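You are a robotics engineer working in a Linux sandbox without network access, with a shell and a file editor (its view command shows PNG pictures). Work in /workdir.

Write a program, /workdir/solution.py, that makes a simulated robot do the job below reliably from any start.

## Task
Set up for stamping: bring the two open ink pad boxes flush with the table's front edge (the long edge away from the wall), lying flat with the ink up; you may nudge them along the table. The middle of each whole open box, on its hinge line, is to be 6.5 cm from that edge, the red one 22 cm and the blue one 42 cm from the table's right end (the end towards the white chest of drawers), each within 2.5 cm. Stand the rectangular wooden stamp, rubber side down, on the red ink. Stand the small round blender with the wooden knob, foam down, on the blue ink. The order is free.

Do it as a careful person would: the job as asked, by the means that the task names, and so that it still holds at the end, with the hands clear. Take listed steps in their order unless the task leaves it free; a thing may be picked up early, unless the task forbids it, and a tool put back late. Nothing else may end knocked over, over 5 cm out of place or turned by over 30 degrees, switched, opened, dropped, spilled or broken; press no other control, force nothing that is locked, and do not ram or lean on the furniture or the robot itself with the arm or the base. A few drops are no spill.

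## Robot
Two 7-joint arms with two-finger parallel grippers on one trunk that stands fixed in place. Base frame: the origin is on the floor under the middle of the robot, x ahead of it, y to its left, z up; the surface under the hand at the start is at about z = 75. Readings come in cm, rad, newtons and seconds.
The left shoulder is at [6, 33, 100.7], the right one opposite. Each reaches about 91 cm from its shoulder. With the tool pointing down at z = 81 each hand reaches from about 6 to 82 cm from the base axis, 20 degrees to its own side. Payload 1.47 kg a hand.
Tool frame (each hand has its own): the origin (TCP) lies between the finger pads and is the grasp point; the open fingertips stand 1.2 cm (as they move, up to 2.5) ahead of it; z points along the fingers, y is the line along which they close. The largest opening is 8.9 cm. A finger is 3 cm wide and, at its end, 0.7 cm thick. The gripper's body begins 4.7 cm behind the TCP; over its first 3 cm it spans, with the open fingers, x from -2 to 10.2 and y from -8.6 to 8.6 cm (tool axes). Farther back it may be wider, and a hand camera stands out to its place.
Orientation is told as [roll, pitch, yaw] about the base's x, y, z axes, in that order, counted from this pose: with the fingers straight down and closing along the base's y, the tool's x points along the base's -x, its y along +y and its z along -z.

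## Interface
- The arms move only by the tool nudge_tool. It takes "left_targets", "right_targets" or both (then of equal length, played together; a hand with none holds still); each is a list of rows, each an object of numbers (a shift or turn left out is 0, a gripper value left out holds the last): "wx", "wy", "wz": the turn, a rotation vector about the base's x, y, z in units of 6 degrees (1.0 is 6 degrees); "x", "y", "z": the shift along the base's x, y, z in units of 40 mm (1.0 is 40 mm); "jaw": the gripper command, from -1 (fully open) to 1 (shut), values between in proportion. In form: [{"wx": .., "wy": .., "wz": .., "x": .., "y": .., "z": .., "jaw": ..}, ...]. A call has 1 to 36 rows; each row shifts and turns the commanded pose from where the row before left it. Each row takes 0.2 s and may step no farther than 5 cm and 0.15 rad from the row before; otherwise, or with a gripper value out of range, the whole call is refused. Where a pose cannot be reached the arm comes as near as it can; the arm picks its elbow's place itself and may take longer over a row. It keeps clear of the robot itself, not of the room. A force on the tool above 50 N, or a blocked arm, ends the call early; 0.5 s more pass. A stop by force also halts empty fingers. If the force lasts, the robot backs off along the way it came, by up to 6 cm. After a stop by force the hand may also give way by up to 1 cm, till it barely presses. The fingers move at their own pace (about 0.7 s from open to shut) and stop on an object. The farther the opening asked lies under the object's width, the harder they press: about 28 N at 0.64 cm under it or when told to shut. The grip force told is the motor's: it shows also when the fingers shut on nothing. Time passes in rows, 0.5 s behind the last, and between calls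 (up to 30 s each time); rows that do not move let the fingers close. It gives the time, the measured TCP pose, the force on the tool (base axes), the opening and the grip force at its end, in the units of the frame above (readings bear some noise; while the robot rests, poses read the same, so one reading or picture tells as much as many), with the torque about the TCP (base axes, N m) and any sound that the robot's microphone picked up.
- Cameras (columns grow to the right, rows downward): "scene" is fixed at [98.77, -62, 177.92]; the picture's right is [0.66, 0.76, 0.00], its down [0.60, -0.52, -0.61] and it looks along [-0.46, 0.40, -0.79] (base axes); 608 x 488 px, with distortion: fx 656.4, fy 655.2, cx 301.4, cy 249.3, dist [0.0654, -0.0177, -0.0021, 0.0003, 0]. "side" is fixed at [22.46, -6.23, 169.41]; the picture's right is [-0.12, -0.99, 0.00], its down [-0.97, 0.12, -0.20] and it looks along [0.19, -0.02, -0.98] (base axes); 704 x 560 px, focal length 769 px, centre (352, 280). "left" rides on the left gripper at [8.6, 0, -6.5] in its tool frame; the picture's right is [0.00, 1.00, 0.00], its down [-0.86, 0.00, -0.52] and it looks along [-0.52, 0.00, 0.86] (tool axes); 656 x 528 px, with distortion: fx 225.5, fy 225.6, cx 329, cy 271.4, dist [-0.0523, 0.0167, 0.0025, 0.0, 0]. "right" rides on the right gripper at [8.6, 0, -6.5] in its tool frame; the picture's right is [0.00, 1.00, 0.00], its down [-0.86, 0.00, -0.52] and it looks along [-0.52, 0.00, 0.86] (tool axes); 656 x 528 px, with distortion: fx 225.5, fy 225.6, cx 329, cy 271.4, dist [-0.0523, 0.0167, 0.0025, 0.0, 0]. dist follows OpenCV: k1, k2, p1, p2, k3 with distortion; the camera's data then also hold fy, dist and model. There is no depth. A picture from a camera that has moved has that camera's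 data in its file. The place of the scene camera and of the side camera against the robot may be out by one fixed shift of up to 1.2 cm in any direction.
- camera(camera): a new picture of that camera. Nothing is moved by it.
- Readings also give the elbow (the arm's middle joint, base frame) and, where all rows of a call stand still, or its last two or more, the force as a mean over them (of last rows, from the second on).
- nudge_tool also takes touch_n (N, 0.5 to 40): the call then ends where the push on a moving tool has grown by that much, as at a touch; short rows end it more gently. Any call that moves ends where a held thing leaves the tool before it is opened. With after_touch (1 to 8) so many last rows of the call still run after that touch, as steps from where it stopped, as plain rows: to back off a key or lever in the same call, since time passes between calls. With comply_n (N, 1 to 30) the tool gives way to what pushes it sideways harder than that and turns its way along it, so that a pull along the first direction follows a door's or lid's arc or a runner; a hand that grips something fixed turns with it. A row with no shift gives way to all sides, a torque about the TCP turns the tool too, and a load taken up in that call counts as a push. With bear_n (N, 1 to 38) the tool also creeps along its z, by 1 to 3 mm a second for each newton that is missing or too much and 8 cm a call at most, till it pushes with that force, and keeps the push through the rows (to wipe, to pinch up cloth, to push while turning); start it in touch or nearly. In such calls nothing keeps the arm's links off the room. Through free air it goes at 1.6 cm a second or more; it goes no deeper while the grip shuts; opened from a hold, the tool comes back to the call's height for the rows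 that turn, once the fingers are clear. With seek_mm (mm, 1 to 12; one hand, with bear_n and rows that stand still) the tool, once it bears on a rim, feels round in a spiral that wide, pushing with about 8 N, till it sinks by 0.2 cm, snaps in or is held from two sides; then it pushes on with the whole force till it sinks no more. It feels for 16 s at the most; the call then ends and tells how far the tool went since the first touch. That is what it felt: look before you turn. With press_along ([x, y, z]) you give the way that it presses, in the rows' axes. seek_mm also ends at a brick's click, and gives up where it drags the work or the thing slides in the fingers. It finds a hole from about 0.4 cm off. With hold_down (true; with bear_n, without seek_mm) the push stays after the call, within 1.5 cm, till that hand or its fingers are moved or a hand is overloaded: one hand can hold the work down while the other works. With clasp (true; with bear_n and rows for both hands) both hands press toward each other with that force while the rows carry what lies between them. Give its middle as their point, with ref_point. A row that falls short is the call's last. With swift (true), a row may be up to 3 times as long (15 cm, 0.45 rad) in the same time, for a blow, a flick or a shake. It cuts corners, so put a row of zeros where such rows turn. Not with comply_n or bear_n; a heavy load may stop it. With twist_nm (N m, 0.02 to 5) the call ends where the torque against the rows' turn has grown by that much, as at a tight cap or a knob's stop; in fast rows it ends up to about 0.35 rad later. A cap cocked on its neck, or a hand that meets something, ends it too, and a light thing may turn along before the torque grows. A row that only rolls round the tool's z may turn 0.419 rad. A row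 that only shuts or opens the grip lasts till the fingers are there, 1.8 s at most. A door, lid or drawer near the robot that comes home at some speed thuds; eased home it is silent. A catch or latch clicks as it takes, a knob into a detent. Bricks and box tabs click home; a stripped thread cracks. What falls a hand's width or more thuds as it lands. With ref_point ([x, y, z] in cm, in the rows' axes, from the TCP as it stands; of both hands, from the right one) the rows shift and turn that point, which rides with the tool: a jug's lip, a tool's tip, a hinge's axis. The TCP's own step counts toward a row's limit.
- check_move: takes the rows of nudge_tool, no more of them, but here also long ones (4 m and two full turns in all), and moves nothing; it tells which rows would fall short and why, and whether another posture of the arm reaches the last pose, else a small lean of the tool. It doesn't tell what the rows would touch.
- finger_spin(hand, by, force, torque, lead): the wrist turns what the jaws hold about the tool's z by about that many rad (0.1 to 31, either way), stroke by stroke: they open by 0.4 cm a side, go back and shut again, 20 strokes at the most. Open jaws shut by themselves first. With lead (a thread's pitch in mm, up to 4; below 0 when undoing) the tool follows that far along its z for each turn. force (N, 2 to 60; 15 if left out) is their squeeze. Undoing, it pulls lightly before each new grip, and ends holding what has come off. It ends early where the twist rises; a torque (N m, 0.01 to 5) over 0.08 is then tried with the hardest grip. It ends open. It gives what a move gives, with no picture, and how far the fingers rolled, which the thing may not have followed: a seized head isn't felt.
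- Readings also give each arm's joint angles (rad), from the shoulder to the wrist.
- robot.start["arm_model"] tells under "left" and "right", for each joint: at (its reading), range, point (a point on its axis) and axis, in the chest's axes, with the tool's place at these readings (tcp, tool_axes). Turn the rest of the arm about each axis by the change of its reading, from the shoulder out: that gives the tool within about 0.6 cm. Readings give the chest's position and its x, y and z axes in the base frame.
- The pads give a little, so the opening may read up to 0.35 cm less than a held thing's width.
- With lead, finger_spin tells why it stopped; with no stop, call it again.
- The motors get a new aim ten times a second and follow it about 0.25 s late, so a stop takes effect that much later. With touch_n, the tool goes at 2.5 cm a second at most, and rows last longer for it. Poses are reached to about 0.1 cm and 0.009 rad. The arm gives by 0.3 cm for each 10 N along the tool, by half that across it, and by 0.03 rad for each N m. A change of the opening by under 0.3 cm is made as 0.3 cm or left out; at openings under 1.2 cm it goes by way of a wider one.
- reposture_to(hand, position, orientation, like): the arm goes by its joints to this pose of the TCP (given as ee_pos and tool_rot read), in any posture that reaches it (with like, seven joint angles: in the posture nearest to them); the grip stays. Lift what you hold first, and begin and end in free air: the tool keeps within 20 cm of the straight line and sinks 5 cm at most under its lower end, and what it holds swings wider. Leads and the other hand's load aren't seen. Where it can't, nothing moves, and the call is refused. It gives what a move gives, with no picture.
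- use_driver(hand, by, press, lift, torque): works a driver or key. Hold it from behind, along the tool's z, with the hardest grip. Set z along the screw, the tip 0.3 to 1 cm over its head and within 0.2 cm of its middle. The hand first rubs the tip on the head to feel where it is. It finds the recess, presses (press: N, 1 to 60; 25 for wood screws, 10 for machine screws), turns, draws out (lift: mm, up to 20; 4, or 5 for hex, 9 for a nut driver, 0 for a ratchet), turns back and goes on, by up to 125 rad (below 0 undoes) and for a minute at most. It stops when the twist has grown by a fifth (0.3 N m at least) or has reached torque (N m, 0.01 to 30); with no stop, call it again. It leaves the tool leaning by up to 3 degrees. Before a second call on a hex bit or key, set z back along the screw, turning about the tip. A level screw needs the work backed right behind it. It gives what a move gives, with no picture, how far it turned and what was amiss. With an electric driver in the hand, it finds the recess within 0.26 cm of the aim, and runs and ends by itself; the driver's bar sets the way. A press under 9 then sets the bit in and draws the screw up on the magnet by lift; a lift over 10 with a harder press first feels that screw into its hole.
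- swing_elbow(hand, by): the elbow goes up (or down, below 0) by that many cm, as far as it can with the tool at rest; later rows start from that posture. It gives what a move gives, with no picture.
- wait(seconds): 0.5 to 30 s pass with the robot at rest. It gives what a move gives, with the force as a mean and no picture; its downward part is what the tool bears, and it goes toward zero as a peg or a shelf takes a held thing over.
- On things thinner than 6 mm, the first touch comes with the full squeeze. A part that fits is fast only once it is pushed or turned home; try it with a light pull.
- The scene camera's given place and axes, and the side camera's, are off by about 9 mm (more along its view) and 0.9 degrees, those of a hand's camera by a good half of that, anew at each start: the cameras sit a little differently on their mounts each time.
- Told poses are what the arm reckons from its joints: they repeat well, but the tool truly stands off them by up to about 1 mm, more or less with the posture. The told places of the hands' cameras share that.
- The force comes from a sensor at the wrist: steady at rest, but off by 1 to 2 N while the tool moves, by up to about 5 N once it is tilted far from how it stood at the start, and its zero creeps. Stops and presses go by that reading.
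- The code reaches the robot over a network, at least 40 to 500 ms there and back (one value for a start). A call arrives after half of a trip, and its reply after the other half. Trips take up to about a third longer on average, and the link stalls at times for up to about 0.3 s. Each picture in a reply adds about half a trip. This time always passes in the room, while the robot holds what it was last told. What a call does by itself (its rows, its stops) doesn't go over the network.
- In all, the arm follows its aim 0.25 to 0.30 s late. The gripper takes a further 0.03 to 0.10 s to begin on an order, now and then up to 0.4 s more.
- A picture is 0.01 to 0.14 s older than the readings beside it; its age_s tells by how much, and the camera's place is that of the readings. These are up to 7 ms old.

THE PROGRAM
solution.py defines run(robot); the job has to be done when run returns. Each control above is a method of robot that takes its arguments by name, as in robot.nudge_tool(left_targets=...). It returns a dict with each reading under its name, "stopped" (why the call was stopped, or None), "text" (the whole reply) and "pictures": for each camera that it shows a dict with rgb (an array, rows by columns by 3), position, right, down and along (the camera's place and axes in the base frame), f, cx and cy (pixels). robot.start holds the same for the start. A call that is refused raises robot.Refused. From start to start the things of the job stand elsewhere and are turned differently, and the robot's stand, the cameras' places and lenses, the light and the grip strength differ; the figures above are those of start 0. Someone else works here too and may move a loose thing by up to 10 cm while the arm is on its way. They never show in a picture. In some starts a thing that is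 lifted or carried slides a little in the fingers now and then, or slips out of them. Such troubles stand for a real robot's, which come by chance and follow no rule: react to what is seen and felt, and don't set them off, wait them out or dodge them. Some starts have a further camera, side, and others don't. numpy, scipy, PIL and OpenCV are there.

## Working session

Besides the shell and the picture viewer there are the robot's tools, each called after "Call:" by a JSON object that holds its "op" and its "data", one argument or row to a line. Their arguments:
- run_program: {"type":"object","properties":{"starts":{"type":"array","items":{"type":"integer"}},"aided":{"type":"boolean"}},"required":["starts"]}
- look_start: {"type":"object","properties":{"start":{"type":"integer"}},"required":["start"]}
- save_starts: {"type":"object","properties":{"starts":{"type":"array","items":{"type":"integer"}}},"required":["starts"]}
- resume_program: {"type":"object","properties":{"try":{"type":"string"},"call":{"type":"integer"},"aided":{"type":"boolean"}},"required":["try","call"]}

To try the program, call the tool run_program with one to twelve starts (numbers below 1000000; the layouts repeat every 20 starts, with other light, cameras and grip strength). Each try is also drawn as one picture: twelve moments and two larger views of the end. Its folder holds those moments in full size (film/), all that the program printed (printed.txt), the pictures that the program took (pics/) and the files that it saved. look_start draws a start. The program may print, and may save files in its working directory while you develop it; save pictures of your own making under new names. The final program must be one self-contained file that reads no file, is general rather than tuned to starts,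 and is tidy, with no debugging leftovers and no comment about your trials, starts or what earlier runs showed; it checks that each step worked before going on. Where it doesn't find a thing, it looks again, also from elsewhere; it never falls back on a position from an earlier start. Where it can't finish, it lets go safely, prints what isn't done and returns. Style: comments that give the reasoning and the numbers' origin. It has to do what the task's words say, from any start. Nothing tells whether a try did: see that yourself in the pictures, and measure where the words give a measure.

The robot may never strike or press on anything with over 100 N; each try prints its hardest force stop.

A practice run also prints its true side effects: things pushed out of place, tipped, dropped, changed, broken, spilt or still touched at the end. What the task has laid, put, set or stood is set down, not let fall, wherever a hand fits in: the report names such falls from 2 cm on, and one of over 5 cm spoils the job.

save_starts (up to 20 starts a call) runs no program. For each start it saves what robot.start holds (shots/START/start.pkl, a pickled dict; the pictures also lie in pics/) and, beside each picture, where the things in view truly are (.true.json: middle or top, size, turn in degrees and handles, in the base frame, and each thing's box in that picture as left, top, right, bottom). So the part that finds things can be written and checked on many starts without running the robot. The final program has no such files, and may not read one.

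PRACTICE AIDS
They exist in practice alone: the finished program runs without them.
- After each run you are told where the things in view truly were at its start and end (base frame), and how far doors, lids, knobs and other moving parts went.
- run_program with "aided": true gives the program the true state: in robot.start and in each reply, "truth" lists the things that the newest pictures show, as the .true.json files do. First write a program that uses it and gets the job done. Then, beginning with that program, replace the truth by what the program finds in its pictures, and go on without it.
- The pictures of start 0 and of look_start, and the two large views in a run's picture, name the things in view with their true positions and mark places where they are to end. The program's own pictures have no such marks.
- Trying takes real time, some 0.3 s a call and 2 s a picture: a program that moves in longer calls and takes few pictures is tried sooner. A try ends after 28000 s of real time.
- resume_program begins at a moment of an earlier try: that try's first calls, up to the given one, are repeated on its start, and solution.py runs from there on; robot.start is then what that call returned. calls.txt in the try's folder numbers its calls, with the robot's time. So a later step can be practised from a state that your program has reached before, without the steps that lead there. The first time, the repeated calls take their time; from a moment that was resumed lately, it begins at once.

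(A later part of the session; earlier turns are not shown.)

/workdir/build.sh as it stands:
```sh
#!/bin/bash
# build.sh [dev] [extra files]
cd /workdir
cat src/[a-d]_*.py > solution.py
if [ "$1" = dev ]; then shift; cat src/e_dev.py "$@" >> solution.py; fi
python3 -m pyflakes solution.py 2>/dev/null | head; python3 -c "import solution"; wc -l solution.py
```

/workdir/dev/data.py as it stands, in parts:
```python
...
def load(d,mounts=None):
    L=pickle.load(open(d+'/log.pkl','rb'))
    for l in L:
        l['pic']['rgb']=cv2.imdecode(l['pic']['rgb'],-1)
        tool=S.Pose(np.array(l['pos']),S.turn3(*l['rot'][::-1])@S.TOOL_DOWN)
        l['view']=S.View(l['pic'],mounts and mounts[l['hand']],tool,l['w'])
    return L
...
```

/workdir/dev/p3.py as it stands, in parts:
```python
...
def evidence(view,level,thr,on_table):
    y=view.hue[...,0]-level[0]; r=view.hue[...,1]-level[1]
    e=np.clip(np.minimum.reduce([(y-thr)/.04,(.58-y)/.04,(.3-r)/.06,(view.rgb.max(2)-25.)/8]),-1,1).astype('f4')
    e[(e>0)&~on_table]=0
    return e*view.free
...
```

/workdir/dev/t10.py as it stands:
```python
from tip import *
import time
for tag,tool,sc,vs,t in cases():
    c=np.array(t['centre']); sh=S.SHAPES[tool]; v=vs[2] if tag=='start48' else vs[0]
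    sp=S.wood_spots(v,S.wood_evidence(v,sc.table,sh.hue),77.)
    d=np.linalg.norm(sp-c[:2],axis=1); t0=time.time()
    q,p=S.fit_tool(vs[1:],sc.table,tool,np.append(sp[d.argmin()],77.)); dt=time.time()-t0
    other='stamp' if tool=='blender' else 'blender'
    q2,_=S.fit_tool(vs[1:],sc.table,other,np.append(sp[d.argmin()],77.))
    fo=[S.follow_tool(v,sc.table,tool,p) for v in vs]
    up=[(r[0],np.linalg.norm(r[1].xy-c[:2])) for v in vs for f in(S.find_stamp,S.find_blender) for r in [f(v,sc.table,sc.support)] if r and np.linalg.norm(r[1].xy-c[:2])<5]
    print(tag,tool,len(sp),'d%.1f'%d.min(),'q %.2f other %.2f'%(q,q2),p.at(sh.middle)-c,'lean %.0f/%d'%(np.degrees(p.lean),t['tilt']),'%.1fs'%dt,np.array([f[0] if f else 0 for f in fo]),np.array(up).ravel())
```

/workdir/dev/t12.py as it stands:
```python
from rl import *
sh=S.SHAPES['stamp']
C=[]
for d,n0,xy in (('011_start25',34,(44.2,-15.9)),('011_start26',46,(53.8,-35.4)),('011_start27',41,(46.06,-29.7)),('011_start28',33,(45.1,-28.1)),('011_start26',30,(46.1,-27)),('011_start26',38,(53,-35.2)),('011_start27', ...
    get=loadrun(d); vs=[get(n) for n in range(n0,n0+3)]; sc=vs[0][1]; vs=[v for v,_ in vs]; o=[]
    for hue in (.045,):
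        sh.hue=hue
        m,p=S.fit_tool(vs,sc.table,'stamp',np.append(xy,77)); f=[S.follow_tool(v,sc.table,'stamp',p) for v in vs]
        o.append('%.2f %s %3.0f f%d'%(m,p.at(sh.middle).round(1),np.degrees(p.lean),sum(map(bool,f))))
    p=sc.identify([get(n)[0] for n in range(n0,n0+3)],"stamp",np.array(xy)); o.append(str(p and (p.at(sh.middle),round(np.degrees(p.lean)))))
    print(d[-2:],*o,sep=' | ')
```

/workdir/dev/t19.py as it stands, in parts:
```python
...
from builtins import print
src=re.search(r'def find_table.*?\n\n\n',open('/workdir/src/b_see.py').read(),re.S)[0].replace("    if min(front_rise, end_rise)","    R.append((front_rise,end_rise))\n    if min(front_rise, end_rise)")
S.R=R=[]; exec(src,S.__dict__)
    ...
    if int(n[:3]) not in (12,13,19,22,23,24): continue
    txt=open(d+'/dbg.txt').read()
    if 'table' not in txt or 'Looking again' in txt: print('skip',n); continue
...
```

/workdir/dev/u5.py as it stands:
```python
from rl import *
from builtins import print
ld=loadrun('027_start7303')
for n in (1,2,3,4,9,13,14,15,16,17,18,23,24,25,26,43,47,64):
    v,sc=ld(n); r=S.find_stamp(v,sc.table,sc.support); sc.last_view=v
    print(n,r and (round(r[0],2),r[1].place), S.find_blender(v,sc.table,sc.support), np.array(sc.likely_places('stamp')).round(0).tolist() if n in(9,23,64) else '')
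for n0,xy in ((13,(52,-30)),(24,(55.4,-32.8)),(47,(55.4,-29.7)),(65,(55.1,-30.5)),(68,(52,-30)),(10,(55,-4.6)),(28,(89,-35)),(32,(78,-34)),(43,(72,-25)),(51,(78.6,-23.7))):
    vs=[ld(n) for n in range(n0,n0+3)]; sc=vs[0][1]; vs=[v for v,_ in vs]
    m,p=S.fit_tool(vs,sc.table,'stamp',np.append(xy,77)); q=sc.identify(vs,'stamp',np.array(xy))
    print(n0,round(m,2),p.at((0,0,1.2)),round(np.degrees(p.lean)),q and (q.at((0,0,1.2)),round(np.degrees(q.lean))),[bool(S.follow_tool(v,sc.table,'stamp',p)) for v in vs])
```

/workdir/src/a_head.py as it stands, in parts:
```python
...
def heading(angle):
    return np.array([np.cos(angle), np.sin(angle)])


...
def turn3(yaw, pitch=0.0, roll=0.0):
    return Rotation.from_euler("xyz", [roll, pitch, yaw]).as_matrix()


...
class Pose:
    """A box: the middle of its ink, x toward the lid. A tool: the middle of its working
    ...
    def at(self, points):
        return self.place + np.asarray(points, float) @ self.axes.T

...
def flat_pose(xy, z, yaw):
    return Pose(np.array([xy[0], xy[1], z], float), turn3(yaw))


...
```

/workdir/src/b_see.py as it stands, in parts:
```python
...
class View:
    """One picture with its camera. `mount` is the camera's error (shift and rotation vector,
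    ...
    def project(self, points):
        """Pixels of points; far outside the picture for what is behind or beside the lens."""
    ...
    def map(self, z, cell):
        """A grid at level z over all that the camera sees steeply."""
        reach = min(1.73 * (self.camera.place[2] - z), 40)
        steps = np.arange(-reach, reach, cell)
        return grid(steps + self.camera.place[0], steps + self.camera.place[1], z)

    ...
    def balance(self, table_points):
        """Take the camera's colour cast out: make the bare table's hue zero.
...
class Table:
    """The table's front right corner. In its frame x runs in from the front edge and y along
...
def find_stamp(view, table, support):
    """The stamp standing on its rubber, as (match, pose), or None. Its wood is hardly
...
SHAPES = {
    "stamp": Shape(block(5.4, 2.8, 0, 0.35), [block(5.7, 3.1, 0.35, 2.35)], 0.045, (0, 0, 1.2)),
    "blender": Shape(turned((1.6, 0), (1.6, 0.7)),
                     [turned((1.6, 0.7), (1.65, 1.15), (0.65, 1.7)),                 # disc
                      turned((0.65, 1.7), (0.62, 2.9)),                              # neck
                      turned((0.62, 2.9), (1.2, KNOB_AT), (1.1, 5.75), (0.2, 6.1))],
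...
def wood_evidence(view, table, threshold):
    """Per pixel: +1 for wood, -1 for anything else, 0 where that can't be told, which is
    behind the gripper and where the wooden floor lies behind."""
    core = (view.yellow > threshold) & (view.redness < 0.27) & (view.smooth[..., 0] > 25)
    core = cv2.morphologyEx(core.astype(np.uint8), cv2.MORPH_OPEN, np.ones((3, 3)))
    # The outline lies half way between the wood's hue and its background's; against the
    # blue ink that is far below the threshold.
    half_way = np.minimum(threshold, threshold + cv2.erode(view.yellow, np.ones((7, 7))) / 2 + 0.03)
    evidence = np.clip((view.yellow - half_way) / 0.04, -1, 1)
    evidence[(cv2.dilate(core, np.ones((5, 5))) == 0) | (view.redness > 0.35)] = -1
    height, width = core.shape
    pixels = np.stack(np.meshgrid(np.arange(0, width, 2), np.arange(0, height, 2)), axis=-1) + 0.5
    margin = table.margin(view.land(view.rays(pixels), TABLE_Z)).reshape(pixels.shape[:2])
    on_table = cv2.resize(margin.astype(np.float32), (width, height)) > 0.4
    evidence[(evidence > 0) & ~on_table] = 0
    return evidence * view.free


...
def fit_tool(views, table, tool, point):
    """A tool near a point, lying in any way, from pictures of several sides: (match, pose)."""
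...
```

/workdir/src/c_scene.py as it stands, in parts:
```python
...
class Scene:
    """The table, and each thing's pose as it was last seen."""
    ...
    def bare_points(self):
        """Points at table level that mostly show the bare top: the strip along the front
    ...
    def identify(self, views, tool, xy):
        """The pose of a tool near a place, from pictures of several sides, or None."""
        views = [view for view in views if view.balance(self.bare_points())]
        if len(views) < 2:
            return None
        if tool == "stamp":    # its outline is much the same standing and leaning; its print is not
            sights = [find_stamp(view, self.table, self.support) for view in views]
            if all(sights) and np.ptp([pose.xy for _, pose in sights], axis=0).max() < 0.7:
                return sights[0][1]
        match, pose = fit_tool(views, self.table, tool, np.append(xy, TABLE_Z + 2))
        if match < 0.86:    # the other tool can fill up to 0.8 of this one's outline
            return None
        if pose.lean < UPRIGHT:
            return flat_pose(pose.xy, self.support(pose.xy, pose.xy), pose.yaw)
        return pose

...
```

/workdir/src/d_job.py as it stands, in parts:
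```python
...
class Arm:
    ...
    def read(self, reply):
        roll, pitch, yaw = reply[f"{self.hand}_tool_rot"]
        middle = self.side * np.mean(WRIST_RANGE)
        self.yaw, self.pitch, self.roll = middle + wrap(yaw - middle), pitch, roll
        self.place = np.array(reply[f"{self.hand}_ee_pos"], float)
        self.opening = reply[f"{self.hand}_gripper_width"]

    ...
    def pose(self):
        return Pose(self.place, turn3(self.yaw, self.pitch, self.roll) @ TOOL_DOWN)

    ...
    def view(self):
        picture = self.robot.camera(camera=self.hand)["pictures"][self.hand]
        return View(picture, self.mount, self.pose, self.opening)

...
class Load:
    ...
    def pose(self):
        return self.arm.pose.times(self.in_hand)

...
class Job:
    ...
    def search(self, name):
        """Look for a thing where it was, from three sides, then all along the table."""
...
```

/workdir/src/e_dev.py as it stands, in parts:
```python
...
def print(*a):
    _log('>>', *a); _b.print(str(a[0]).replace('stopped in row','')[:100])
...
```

```bash
cd /workdir && python3 - <<'E'
p='src/b_see.py'; s=open(p).read()
old="""    evidence[(evidence > 0) & ~on_table] = 0
"""
new="""    white = cv2.dilate(view.rgb.min(axis=2), np.ones((3, 3))) > 245
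    evidence[(evidence > 0) & (white | ~on_table)] = 0
"""
assert old in s; s=s.replace(old,new)
old='''    """Per pixel: +1 for wood, -1 for anything else, 0 where that can't be told, which is
    behind the gripper and where the wooden floor lies behind."""'''
new='''    """Per pixel: +1 for wood, -1 for anything else, 0 where that can't be told: behind the
    gripper, in front of the wooden floor, and where wood and paper alike would be white."""'''
assert old in s; s=s.replace(old,new)
open(p,'w').write(s)
E
cd dev && python3 u5.py | tail -10; grep -c examine ../runs/0[12]*/dbg.txt | grep -v ':0' | sed 's/..\/runs\///;s/\/dbg.txt//' | tr '\n' ' '
```

```text
13 0.75 [ 55.73 -35.4   75.86] 128 (array([ 55.54, -35.6 ,  76.2 ]), 0) [True, True, True]
24 0.97 [ 55.49 -32.57  76.61] 87 (array([ 55.49, -32.57,  76.61]), 87) [True, True, True]
47 0.94 [ 55.43 -32.62  76.44] 86 (array([ 55.43, -32.62,  76.44]), 86) [True, False, True]
65 0.99 [ 55.53 -32.58  76.55] 90 (array([ 55.53, -32.58,  76.55]), 90) [True, True, True]
68 0.97 [ 55.52 -32.64  76.55] 89 (array([ 55.52, -32.64,  76.55]), 89) [True, True, True]
10 0.0 [45.65  4.42 74.96] 114 None [False, False, False]
28 0.0 [ 94.2  -35.01  72.96] 66 None [False, False, False]
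32 0.0 [ 82.51 -40.32  73.39] 117 None [False, False, False]
43 0.0 [ 76.78 -18.68  74.28] 132 None [False, False, False]
51 0.0 [ 80.5  -19.7   78.67] 144 None [False, False, False]
010_start1:4 010_start22:5 010_start23:5 010_start24:4 011_start1:6 011_start25:25 011_start26:15 011_start27:6 011_start28:14 011_start29:2 012_start100:1 012_start101:1 012_start108:1 013_start116:1 013_start117:2 013_start118:4 013_start120:1 018_start25:5 018_start26:6 018_start27:4 018_start28:5 019_start200:1 019_start201:1 019_start204:2 019_start209:2 019_start210:1 022_start220:1 022_start240:3 023_start300:2 023_start301:1 023_start302:1 023_start309:1 023_start311:2 024_start304:2 024_start330:1 025_start404:1 025_start413:1 025_start419:1 027_start7303:20 
```

```bash
cd /workdir/dev && cat > u6.py <<'E'
import sys,glob,re,pickle,json,types,cv2,numpy as np,collections
cv2.setNumThreads(1)
np.set_printoptions(precision=2,suppress=True,linewidth=200)
def module(d,name):
    m=types.ModuleType(name); sys.modules[name]=m
    exec(compile(''.join(open(f).read() for f in sorted(glob.glob(f'/workdir/{d}/[a-d]_*.py'))),name,'exec'),m.__dict__); return m
OLD,NEW=module('src_bak_025','old'),module('src','new')
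def loadrun(d):
    S=NEW; V=pickle.load(open(d+'/views.pkl','rb')); P=[]
    for f in sorted(glob.glob(d+'/pics/*.json')):
        if f.endswith('true.json') or '/000_' in f: continue
        P.append((f,json.load(open(f))))
    out={}; i=0
    for v in V:
        tool=S.Pose(np.array(v['place']),S.turn3(*v['angles'])@S.TOOL_DOWN); cam=tool.at((8.6,0,-6.5))
        while np.linalg.norm(np.array(P[i][1]['position'])-cam)>1.5: i+=1
        f,j=P[i]; i+=1; out[v['n']]=(f,j,v,tool)
    txt=open(d+'/dbg.txt').read(); m=re.search(r'^table \[(.*)\] (\S+)',txt,re.M)
    mounts={v['hand']:v['mount'] for v in V}; ref={}
    for n,(f,j,v,t) in out.items():
        if v['hand'] not in ref: ref[v['hand']]=np.median(cv2.imread(f[:-5]+'.png')[40:300,200:460,2])
    def get(n,S,target=0):
        f,j,v,tool=out[n]; im=cv2.imread(f[:-5]+'.png')[...,::-1]
        j=dict(j,rgb=np.clip(im*(target/ref[v['hand']] if target else 1.),0,255).round().astype(np.uint8))
        view=S.View(j,mounts[v['hand']],S.Pose(tool.place,tool.axes),v['w']); sc=S.Scene(); sc.table=S.Table(np.array(m[1].split(),float),np.radians(float(m[2])))
        for c in S.BOXES:
            ms=[(int(a),b,y) for a,b,y in re.findall(r'view (\d+) .*?'+c+r'\[([^]]*)\]/(-?\d+)',txt)]
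            k=max([q for q in ms if q[0]<=n] or ms[:1]); sc.poses[c]=S.flat_pose(np.array(k[1].split(),float),S.INK_Z,np.radians(float(k[2])))
        view.balance(sc.bare_points()); return view,sc
    return get,V,txt
if __name__=='__main__':
  mode,part=sys.argv[1],int(sys.argv[2]); targets=list(map(int,sys.argv[3:]))
  D=[d for d in sorted(glob.glob('/workdir/runs/0[12][0-9]_*')) if glob.glob(d+'/views.pkl') and int(d.split('/')[-1][:3]) in ((11,13,18,19,22,23,24,25) if mode=='ex' else (19,22,23,25))][part::2]
  C=collections.Counter()
  for d in D:
    try: get,V,txt=loadrun(d)
    except Exception as e: print('skip',d,e); continue
    tag=d.split('/')[-1]
    if mode=='one':
        for n in map(int,re.findall(r'^  view (\d+) ',txt,re.M)):
            res={}
            for key,S,t in [('old',OLD,0)]+[(t,NEW,t) for t in targets]:
                v,sc=get(n,S,t)
                res[key]=[f(v,sc.table,sc.support) if v.balanced else None for f in (S.find_stamp,S.find_blender)]
            for t in targets:
                for i,name in enumerate(('stamp','blender')):
                    a,b=res['old'][i],res[t][i]
                    k='none' if not a and not b else 'lost' if not b else 'extra' if not a else 'same' if np.linalg.norm(a[1].xy-b[1].xy)<.5 else 'moved'
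                    C[t,name,k]+=1
                    if k in('extra','moved') or (k=='lost' and not t): print(tag,n,t,name,k,a and (round(a[0],2),a[1].place),b and (round(b[0],2),b[1].place),flush=True)
    else:
        T=[v['n'] for v,a,b in zip(V,V[1:],V[2:]) if all(abs(q['place'][2]-88)<.3 and abs(abs(q['angles'][0])-k*np.pi/2)<.1 for q,k in((v,1),(a,2),(b,3)))]
        E=re.findall(r'examine (\w+) \[(.*?)\] (\w+)',txt)
        for tool,xy,ok in E:
            xy=np.array(xy.split(),float); n=next((n for n in T if np.linalg.norm(V[n-1]['place'][:2]+2*NEW.heading(V[n-1]['angles'][0])-xy)<.4),None)
            if n is None: continue
            T.remove(n); res={}
            for key,S,t in [('old',OLD,0)]+[(t,NEW,t) for t in targets]:
                vs=[get(k,S,t) for k in range(n,n+3)]; p=vs[0][1].identify([v for v,_ in vs],tool,xy)
                res[key]=p and (p.at(S.SHAPES[tool].middle),round(np.degrees(p.lean)))
            for t in targets:
                a,b=res['old'],res[t]
                k='none' if not a and not b else 'lost' if not b else 'extra' if not a else 'same' if np.linalg.norm(a[0]-b[0])<.7 and abs(a[1]-b[1])<15 else 'moved'
                C[t,tool,k]+=1
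                if k not in('none','same'): print(tag,n,t,tool,k,a,b,flush=True)
  print(sorted(C.items()))
E
(python3 u6.py one 0 0 200 > /tmp/a.txt 2>&1 & python3 u6.py one 1 0 200 > /tmp/b.txt 2>&1; wait); cat /tmp/a.txt /tmp/b.txt
```

```text
Still running in the background as job /tmp/bash_jobs.1000/b20488fc62b3 (pid 8923).
```

```bash
cat /tmp/bash_jobs.1000/b20488fc62b3/stdout | cut -c1-400 | tail -50
```

```text
022_start212 20 200 blender extra None (0.82, array([ 60.86, -31.11,  75.  ]))
[((0, 'blender', 'none'), 435), ((0, 'blender', 'same'), 251), ((0, 'stamp', 'none'), 394), ((0, 'stamp', 'same'), 292), ((200, 'blender', 'extra'), 1), ((200, 'blender', 'lost'), 3), ((200, 'blender', 'none'), 434), ((200, 'blender', 'same'), 248), ((200, 'stamp', 'lost'), 1), ((200, 'stamp', 'none'), 394), ((200, 'stamp', 'same'), 291)]
022_start240 73 200 blender extra None (0.99, array([50.16, 12.91, 75.  ]))
022_start240 88 0 stamp extra None (0.92, array([ 40.18, -21.18,  76.4 ]))
022_start240 88 200 stamp extra None (0.91, array([ 40.18, -21.18,  76.4 ]))
023_start307 2 200 blender extra None (0.79, array([ 56.44, -24.57,  75.  ]))
023_start309 13 0 stamp lost (0.74, array([ 60.75, -23.3 ,  75.  ])) None
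025_start417 4 0 stamp lost (0.73, array([ 54.04, -29.26,  75.  ])) None
[((0, 'blender', 'none'), 437), ((0, 'blender', 'same'), 302), ((0, 'stamp', 'extra'), 1), ((0, 'stamp', 'lost'), 2), ((0, 'stamp', 'none'), 427), ((0, 'stamp', 'same'), 309), ((200, 'blender', 'extra'), 2), ((200, 'blender', 'lost'), 4), ((200, 'blender', 'none'), 435), ((200, 'blender', 'same'), 298), ((200, 'stamp', 'extra'), 1), ((200, 'stamp', 'lost'), 3), ((200, 'stamp', 'none'), 427), ((200
```

```bash
cd /workdir/dev && cat > u7.py <<'E'
from u6 import *
def crop(view,pt,r=60,z=2.5):
    x,y=view.project(np.array([pt],float))[0]
    M=np.array([[z,0,z*(r-x)],[0,z,z*(r-y)]])
    return cv2.warpAffine(view.rgb[...,::-1].copy(),M,(int(2*r*z),int(2*r*z)))
ims=[]
for d,n,t,p in (('022_start240',88,0,(40.18,-21.18,78.8)),('023_start309',13,0,(60.75,-23.3,77.4)),('025_start417',4,0,(54.04,-29.26,77.4)),('022_start212',20,200,(60.86,-31.11,78)),('023_start307',2,200,(56.44,-24.57,78))):
    get,V,txt=loadrun('/workdir/runs/'+d); v,sc=get(n,NEW,t); ims.append(crop(v,p)); print(re.search(r'^  view %d .*'%n,txt,re.M)[0])
cv2.imwrite('/workdir/v/m.png',np.hstack(ims))
E
python3 u7.py; (python3 u6.py ex 0 0 200 > /tmp/a.txt 2>&1 & python3 u6.py ex 1 0 200 > /tmp/b.txt 2>&1; wait); cat /tmp/a.txt /tmp/b.txt | cut -c1-600
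```

```text
  view 88 z94 blender[40.37 -1.46 76.4 ]/0 blue[40.4  -1.34 76.4 ]/-1 red[ 40.23 -21.18  76.4 ]/-0 doubt stamp
  view 13 z90 red[ 45.43 -15.81  76.4 ]/-0 stamp[ 60.75 -23.3   75.  ]/132 
  view 4 z89 blue[52.02  4.6  76.4 ]/-0 red[ 48.96 -14.13  76.4 ]/0 stamp[ 54.04 -29.26  75.  ]/140 doubt blender
  view 20 z81 stamp[ 61.49 -33.15  75.  ]/108 
  view 2 z96 blue[49.68  2.49 76.4 ]/0 red[ 49.74 -13.31  76.4 ]/-0 stamp[ 55.07 -25.21  75.  ]/24 doubt blender
018_start25 29 200 stamp lost (array([ 45.07, -16.  ,  78.12]), 93) None
[((0, 'blender', 'none'), 3), ((0, 'blender', 'same'), 25), ((0, 'stamp', 'none'), 4), ((0, 'stamp', 'same'), 30), ((200, 'blender', 'none'), 3), ((200, 'blender', 'same'), 25), ((200, 'stamp', 'lost'), 1), ((200, 'stamp', 'none'), 4), ((200, 'stamp', 'same'), 29)]
011_start25 29 200 stamp lost (array([ 44.99, -15.81,  78.18]), 87) None
011_start25 34 200 stamp lost (array([ 44.97, -15.82,  78.12]), 88) None
011_start25 50 200 stamp lost (array([ 45.05, -15.86,  78.12]), 90) None
011_start25 67 200 stamp lost (array([ 45.  , -15.83,  78.18]), 88) None
011_start25 84 200 stamp lost (array([ 45.04, -15.88,  78.12]), 90) None
011_start25 101 200 stamp lost (array([ 44.96, -15.77,  78.24]), 86) None
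011_start25 118 200 stamp lost (array([ 45.06, -15.83,  78.18]), 90) None
011_start25 135 200 stamp lost (array([ 45.02, -15.82,  78.12]), 89) None
011_start25 152 200 stamp lost (array([ 45.05, -15.84,  78.24]), 87) None
011_start25 168 200 stamp lost (array([ 45.14, -15.8 ,  78.07]), 94) None
011_start25 185 200 stamp lost (array([ 45.04, -15.83,  78.12]), 90) None
011_start25 202 200 stamp lost (array([ 44.95, -15.83,  78.18]), 86) None
[((0, 'blender', 'none'), 1), ((0, 'blender', 'same'), 16), ((0, 'stamp', 'none'), 1), ((0, 'stamp', 'same'), 40), ((200, 'blender', 'none'), 1), ((200, 'blender', 'same'), 16), ((200, 'stamp', 'lost'), 12), ((200, 'stamp', 'none'), 1), ((200, 'stamp', 'same'), 28)]
```

View /workdir/v/m.png

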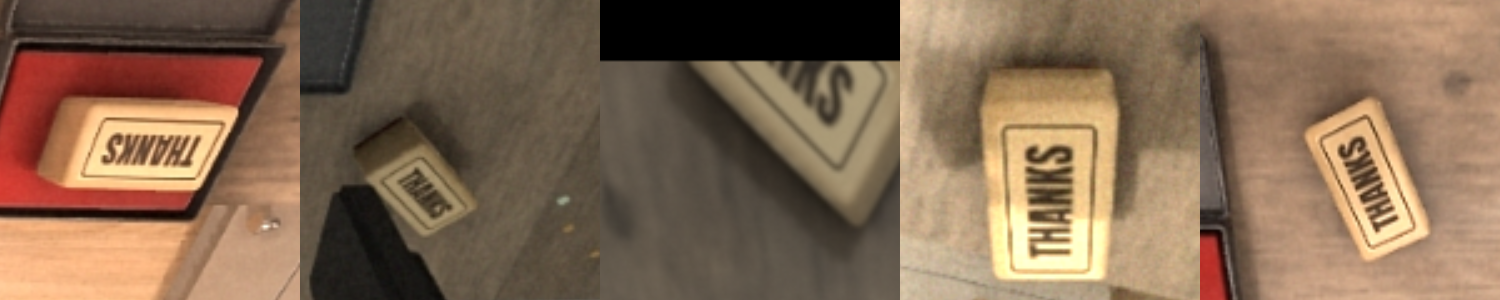

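```bash
cd /workdir/dev && cat > u8.py <<'E'
from u6 import *
def crop(view,pt,im,r=70,z=2):
    x,y=view.project(np.array([pt],float))[0]
    M=np.array([[z,0,z*(r-x)],[0,z,z*(r-y)]])
    return cv2.warpAffine(im,M,(int(2*r*z),int(2*r*z)))
get,V,txt=loadrun('/workdir/runs/018_start25'); rows=[]
for t in (0,200):
    vs=[get(n,NEW,t) for n in (29,30,31)]; sc=vs[0][1]; r=[]
    m,p=NEW.fit_tool([v for v,_ in vs],sc.table,'stamp',np.array([45,-16,77.])); print(m,p.at((0,0,1.2)),p.lean)
    for v,_ in vs:
        e=NEW.wood_evidence(v,sc.table,.045)
        r+=[crop(v,(45,-16,78),v.rgb[...,::-1].copy()),crop(v,(45,-16,78),cv2.cvtColor((127+127*e).astype(np.uint8),cv2.COLOR_GRAY2BGR))]
    rows.append(np.hstack(r))
cv2.imwrite('/workdir/v/m.png',np.vstack(rows))
E
python3 u8.py
```

```text
0.95709228515625 [ 44.92 -16.    78.18] 1.5342206403352754
0.0 [ 44.98 -16.    78.13] 1.5518479127136946
```

View /workdir/v/m.png

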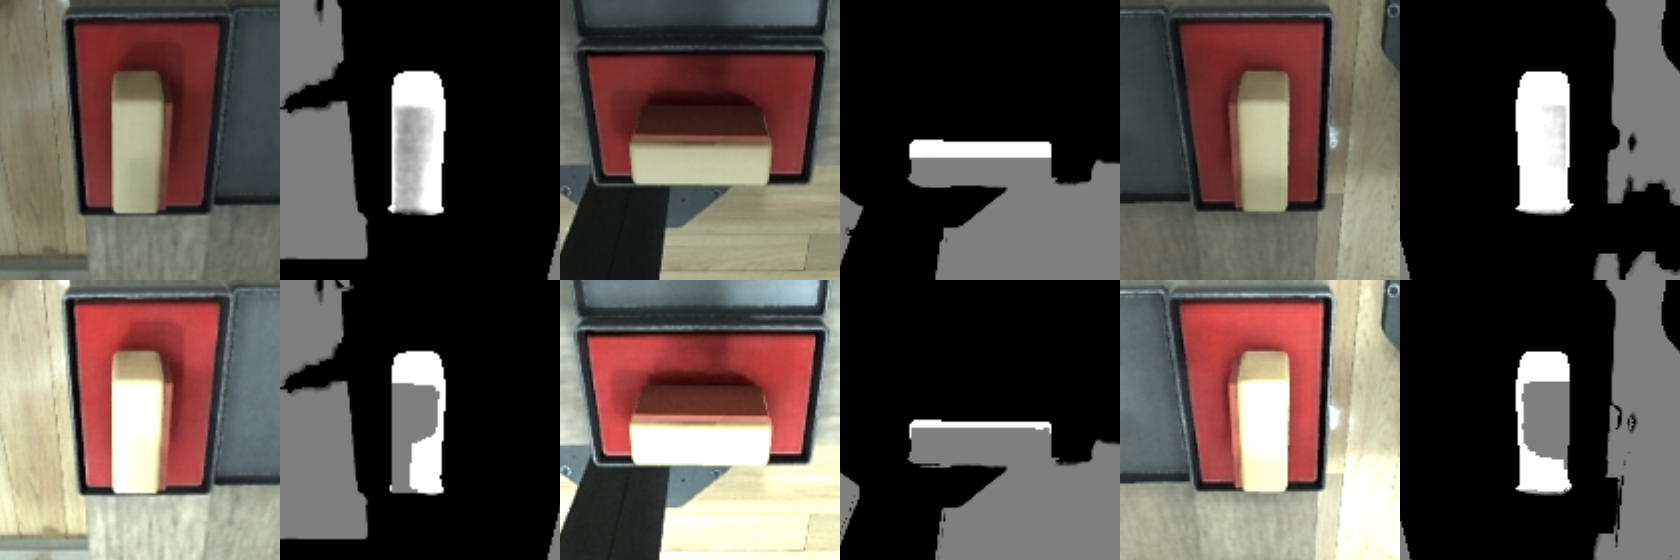

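```bash
cd /workdir && python3 - <<'E'
p='src/c_scene.py'; s=open(p).read()
old="""            sights = [find_stamp(view, self.table, self.support) for view in views]
            if all(sights) and np.ptp([pose.xy for _, pose in sights], axis=0).max() < 0.7:
                return sights[0][1]
"""
new="""            sights = list(filter(None, (find_stamp(view, self.table, self.support) for view in views)))
            if len(sights) > 1 and np.ptp([pose.xy for _, pose in sights], axis=0).max() < 0.7:
                return sights[0][1]
"""
assert old in s; open(p,'w').write(s.replace(old,new))
E
cd dev; (python3 u6.py ex 0 0 > /tmp/a.txt 2>&1 & python3 u6.py ex 1 0 > /tmp/b.txt 2>&1; wait); cat /tmp/a.txt /tmp/b.txt | cut -c1-600; (python3 t12.py > /tmp/a.txt 2>&1 & python3 t10.py > /tmp/b.txt 2>&1; wait); cat /tmp/a.txt /tmp/b.txt | cut -c1-200
```

```text
[((0, 'blender', 'none'), 3), ((0, 'blender', 'same'), 25), ((0, 'stamp', 'none'), 4), ((0, 'stamp', 'same'), 30)]
011_start27 31 0 stamp moved (array([ 42.66, -22.58,  77.34]), 26) (array([ 41.84, -23.29,  76.17]), 0)
[((0, 'blender', 'none'), 1), ((0, 'blender', 'same'), 16), ((0, 'stamp', 'moved'), 1), ((0, 'stamp', 'none'), 1), ((0, 'stamp', 'same'), 39)]
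25 | 0.96 [ 45.  -15.8  78.1]  88 f2 | (array([ 44.99, -15.84,  78.12]), 88)
26 | 0.92 [ 53.8 -36.4  76.3]  12 f3 | (array([ 53.78, -36.63,  76.17]), 0)
27 | 0.97 [ 45.9 -29.6  76.5]  50 f3 | (array([ 45.81, -29.61,  76.17]), 0)
28 | 0.99 [ 46.2 -28.1  77.7]  95 f3 | (array([ 46.17, -28.1 ,  77.73]), 95)
26 | 0.96 [ 48.2 -31.2  76.7] 175 f3 | (array([ 48.18, -31.16,  76.66]), 175)
26 | 0.98 [ 52.7 -35.1  76.8]  80 f3 | (array([ 52.66, -35.09,  76.77]), 80)
27 | 0.98 [ 42.7 -22.6  77.3]  24 f3 | (array([ 41.84, -23.29,  76.17]), 0)
26 | 0.00 [73.  -5.4 76.3]  20 f0 | None
26 | 0.76 [70.4 15.1 73.7]  93 f3 | None
26 | 0.75 [50.9 -7.9 75. ] 109 f1 | None
start42 stamp 2 d1.2 q 0.99 other 0.66 [0.03 0.1  0.03] lean 83/84 1.2s [0.99 0.99 0.99 0.99] []
start43 stamp 1 d0.1 q 0.99 other 0.79 [0.25 0.11 0.2 ] lean 56/56 1.1s [1.   0.93 0.99 1.  ] [0.84 1.27 0.86 0.73]
start43 blender 1 d0.8 q 0.98 other 0.64 [-0.    0.05 -0.02] lean 99/96 1.1s [0.98 0.99 0.99 0.99] []
start45 stamp 2 d1.5 q 0.98 other 0.52 [ 0.   -0.05  0.25] lean 85/89 1.1s [0.99 0.99 0.98 0.98] []
start45 blender 2 d1.1 q 0.98 other 0.58 [-0.01  0.01  0.12] lean 117/115 1.2s [0.95 0.98 0.91 0.98] []
start46 stamp 1 d5.4 q 0.99 other 0.74 [0.18 0.   0.18] lean 89/90 1.5s [0.99 0.98 0.98 0.98] [0.83 1.67]
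start46 blender 2 d1.2 q 0.97 other 0.66 [ 0.09 -0.01  0.11] lean 85/82 1.2s [0.96 0.97 0.97 0.97] []
start48 stamp 2 d0.9 q 0.98 other 0.77 [0.05 0.08 0.21] lean 54/56 1.2s [0.97 0.98 0.98 0.99] []
start48 blender 1 d0.7 q 0.96 other 0.73 [ 0.01 -0.03  0.04] lean 100/96 1.1s [0.98 0.98 0.98 0.99] []
start49 stamp 1 d0.4 q 0.94 other 0.64 [-0.   -0.08  0.04] lean 25/24 1.0s [1.   0.99 0.94 0.93] [0.81 0.61 0.75 1.07 0.82 0.2 ]
start49 blender 1 d0.7 q 0.98 other 0.78 [0.1  0.07 0.15] lean 98/96 1.0s [0.97 0.97 0.97 0.98] [0.86 1.23]
start52 stamp 2 d0.9 q 0.96 other 0.41 [0.04 0.09 0.12] lean 87/90 0.9s [0.98 0.99 0.96 0.97] []
start52 blender 3 d1.2 q 0.97 other 0.56 [0.06 0.07 0.01] lean 118/115 1.0s [0.94 0.98 0.91 0.97] []
start53 blender 2 d0.6 q 0.98 other 0.63 [0.05 0.03 0.09] lean 100/96 1.1s [0.98 0.99 0.98 0.98] []
```

```bash
cd /workdir && cp src_bak_025/c_scene.py src/ && ./build.sh dev && diff -r src_bak_025 src | grep -v '^<' | cut -c1-130
```

```text
1701 solution.py
diff -r src_bak_025/a_head.py src/a_head.py
47a48
> PALE_WOOD_HUE = 0.12                 # what the stamp is yellower than the table (see View)
diff -r src_bak_025/b_see.py src/b_see.py
107,109c107,112
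---
>         """Take the camera's colour cast out: make the bare table's hue zero.
>         Overexposure cuts off red first, which is then made up from green. Where green is cut
>         off too the hue is lost; what is that bright is paler than the table, like the tools."""
>         cut_off = cv2.GaussianBlur((self.rgb > 253).astype(np.float32), (0, 0), 0.8)
>         hues, seen = self.sample(np.dstack([self.yellow, self.redness, cut_off[..., 0]]), table_points)
>         seen &= hues[..., 2] < 0.3
111,112c114,117
---
>             yellow, redness, _ = np.median(hues[seen], axis=0)
>             lost = np.maximum(redness - self.redness, 0) * (cut_off[..., 0] > 0.3)
>             self.yellow, self.redness = self.yellow - yellow + lost / 2, self.redness - redness + lost
>             np.maximum(self.yellow, PALE_WOOD_HUE, out=self.yellow, where=cut_off[..., 1] > 0.3)
301a307
> PAST_WORD = [(np.abs(FACE[..., 0] - u) < 0.12) & (np.abs(FACE[..., 1]) < 0.45) for u in (-2.13, 2.13)]
322,323c328,330
---
>     """Any dark streak, such as a shadow or the gap between two tags, correlates with the word.
>     The true word is 0.25 or more darker than the wood beside it and at both its ends; around
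>     it are the thin frame and the wood's hue (0.05 to 0.15)."""
326,327c333,334
---
>     parts = (FACE_PRINT > 0.45, np.abs(FROM_FRAME) < 0.06, FACE_BARE & (FROM_FRAME < 0), *PAST_WORD)
>     word, frame, between, *ends = (bright[part & seen].mean() for part in parts if np.any(part & seen))
329c336
---
>     return (min(between, *ends) - word > 0.2 and between - frame > 0.015
416,417c423,424
---
>     """Per pixel: +1 for wood, -1 for anything else, 0 where that can't be told: behind the
>     gripper, in front of the wooden floor, and where wood and paper alike would be white."""
429c436,437
---
>     white = cv2.dilate(view.rgb.min(axis=2), np.ones((3, 3))) > 245
>     evidence[(evidence > 0) & (white | ~on_table)] = 0
```

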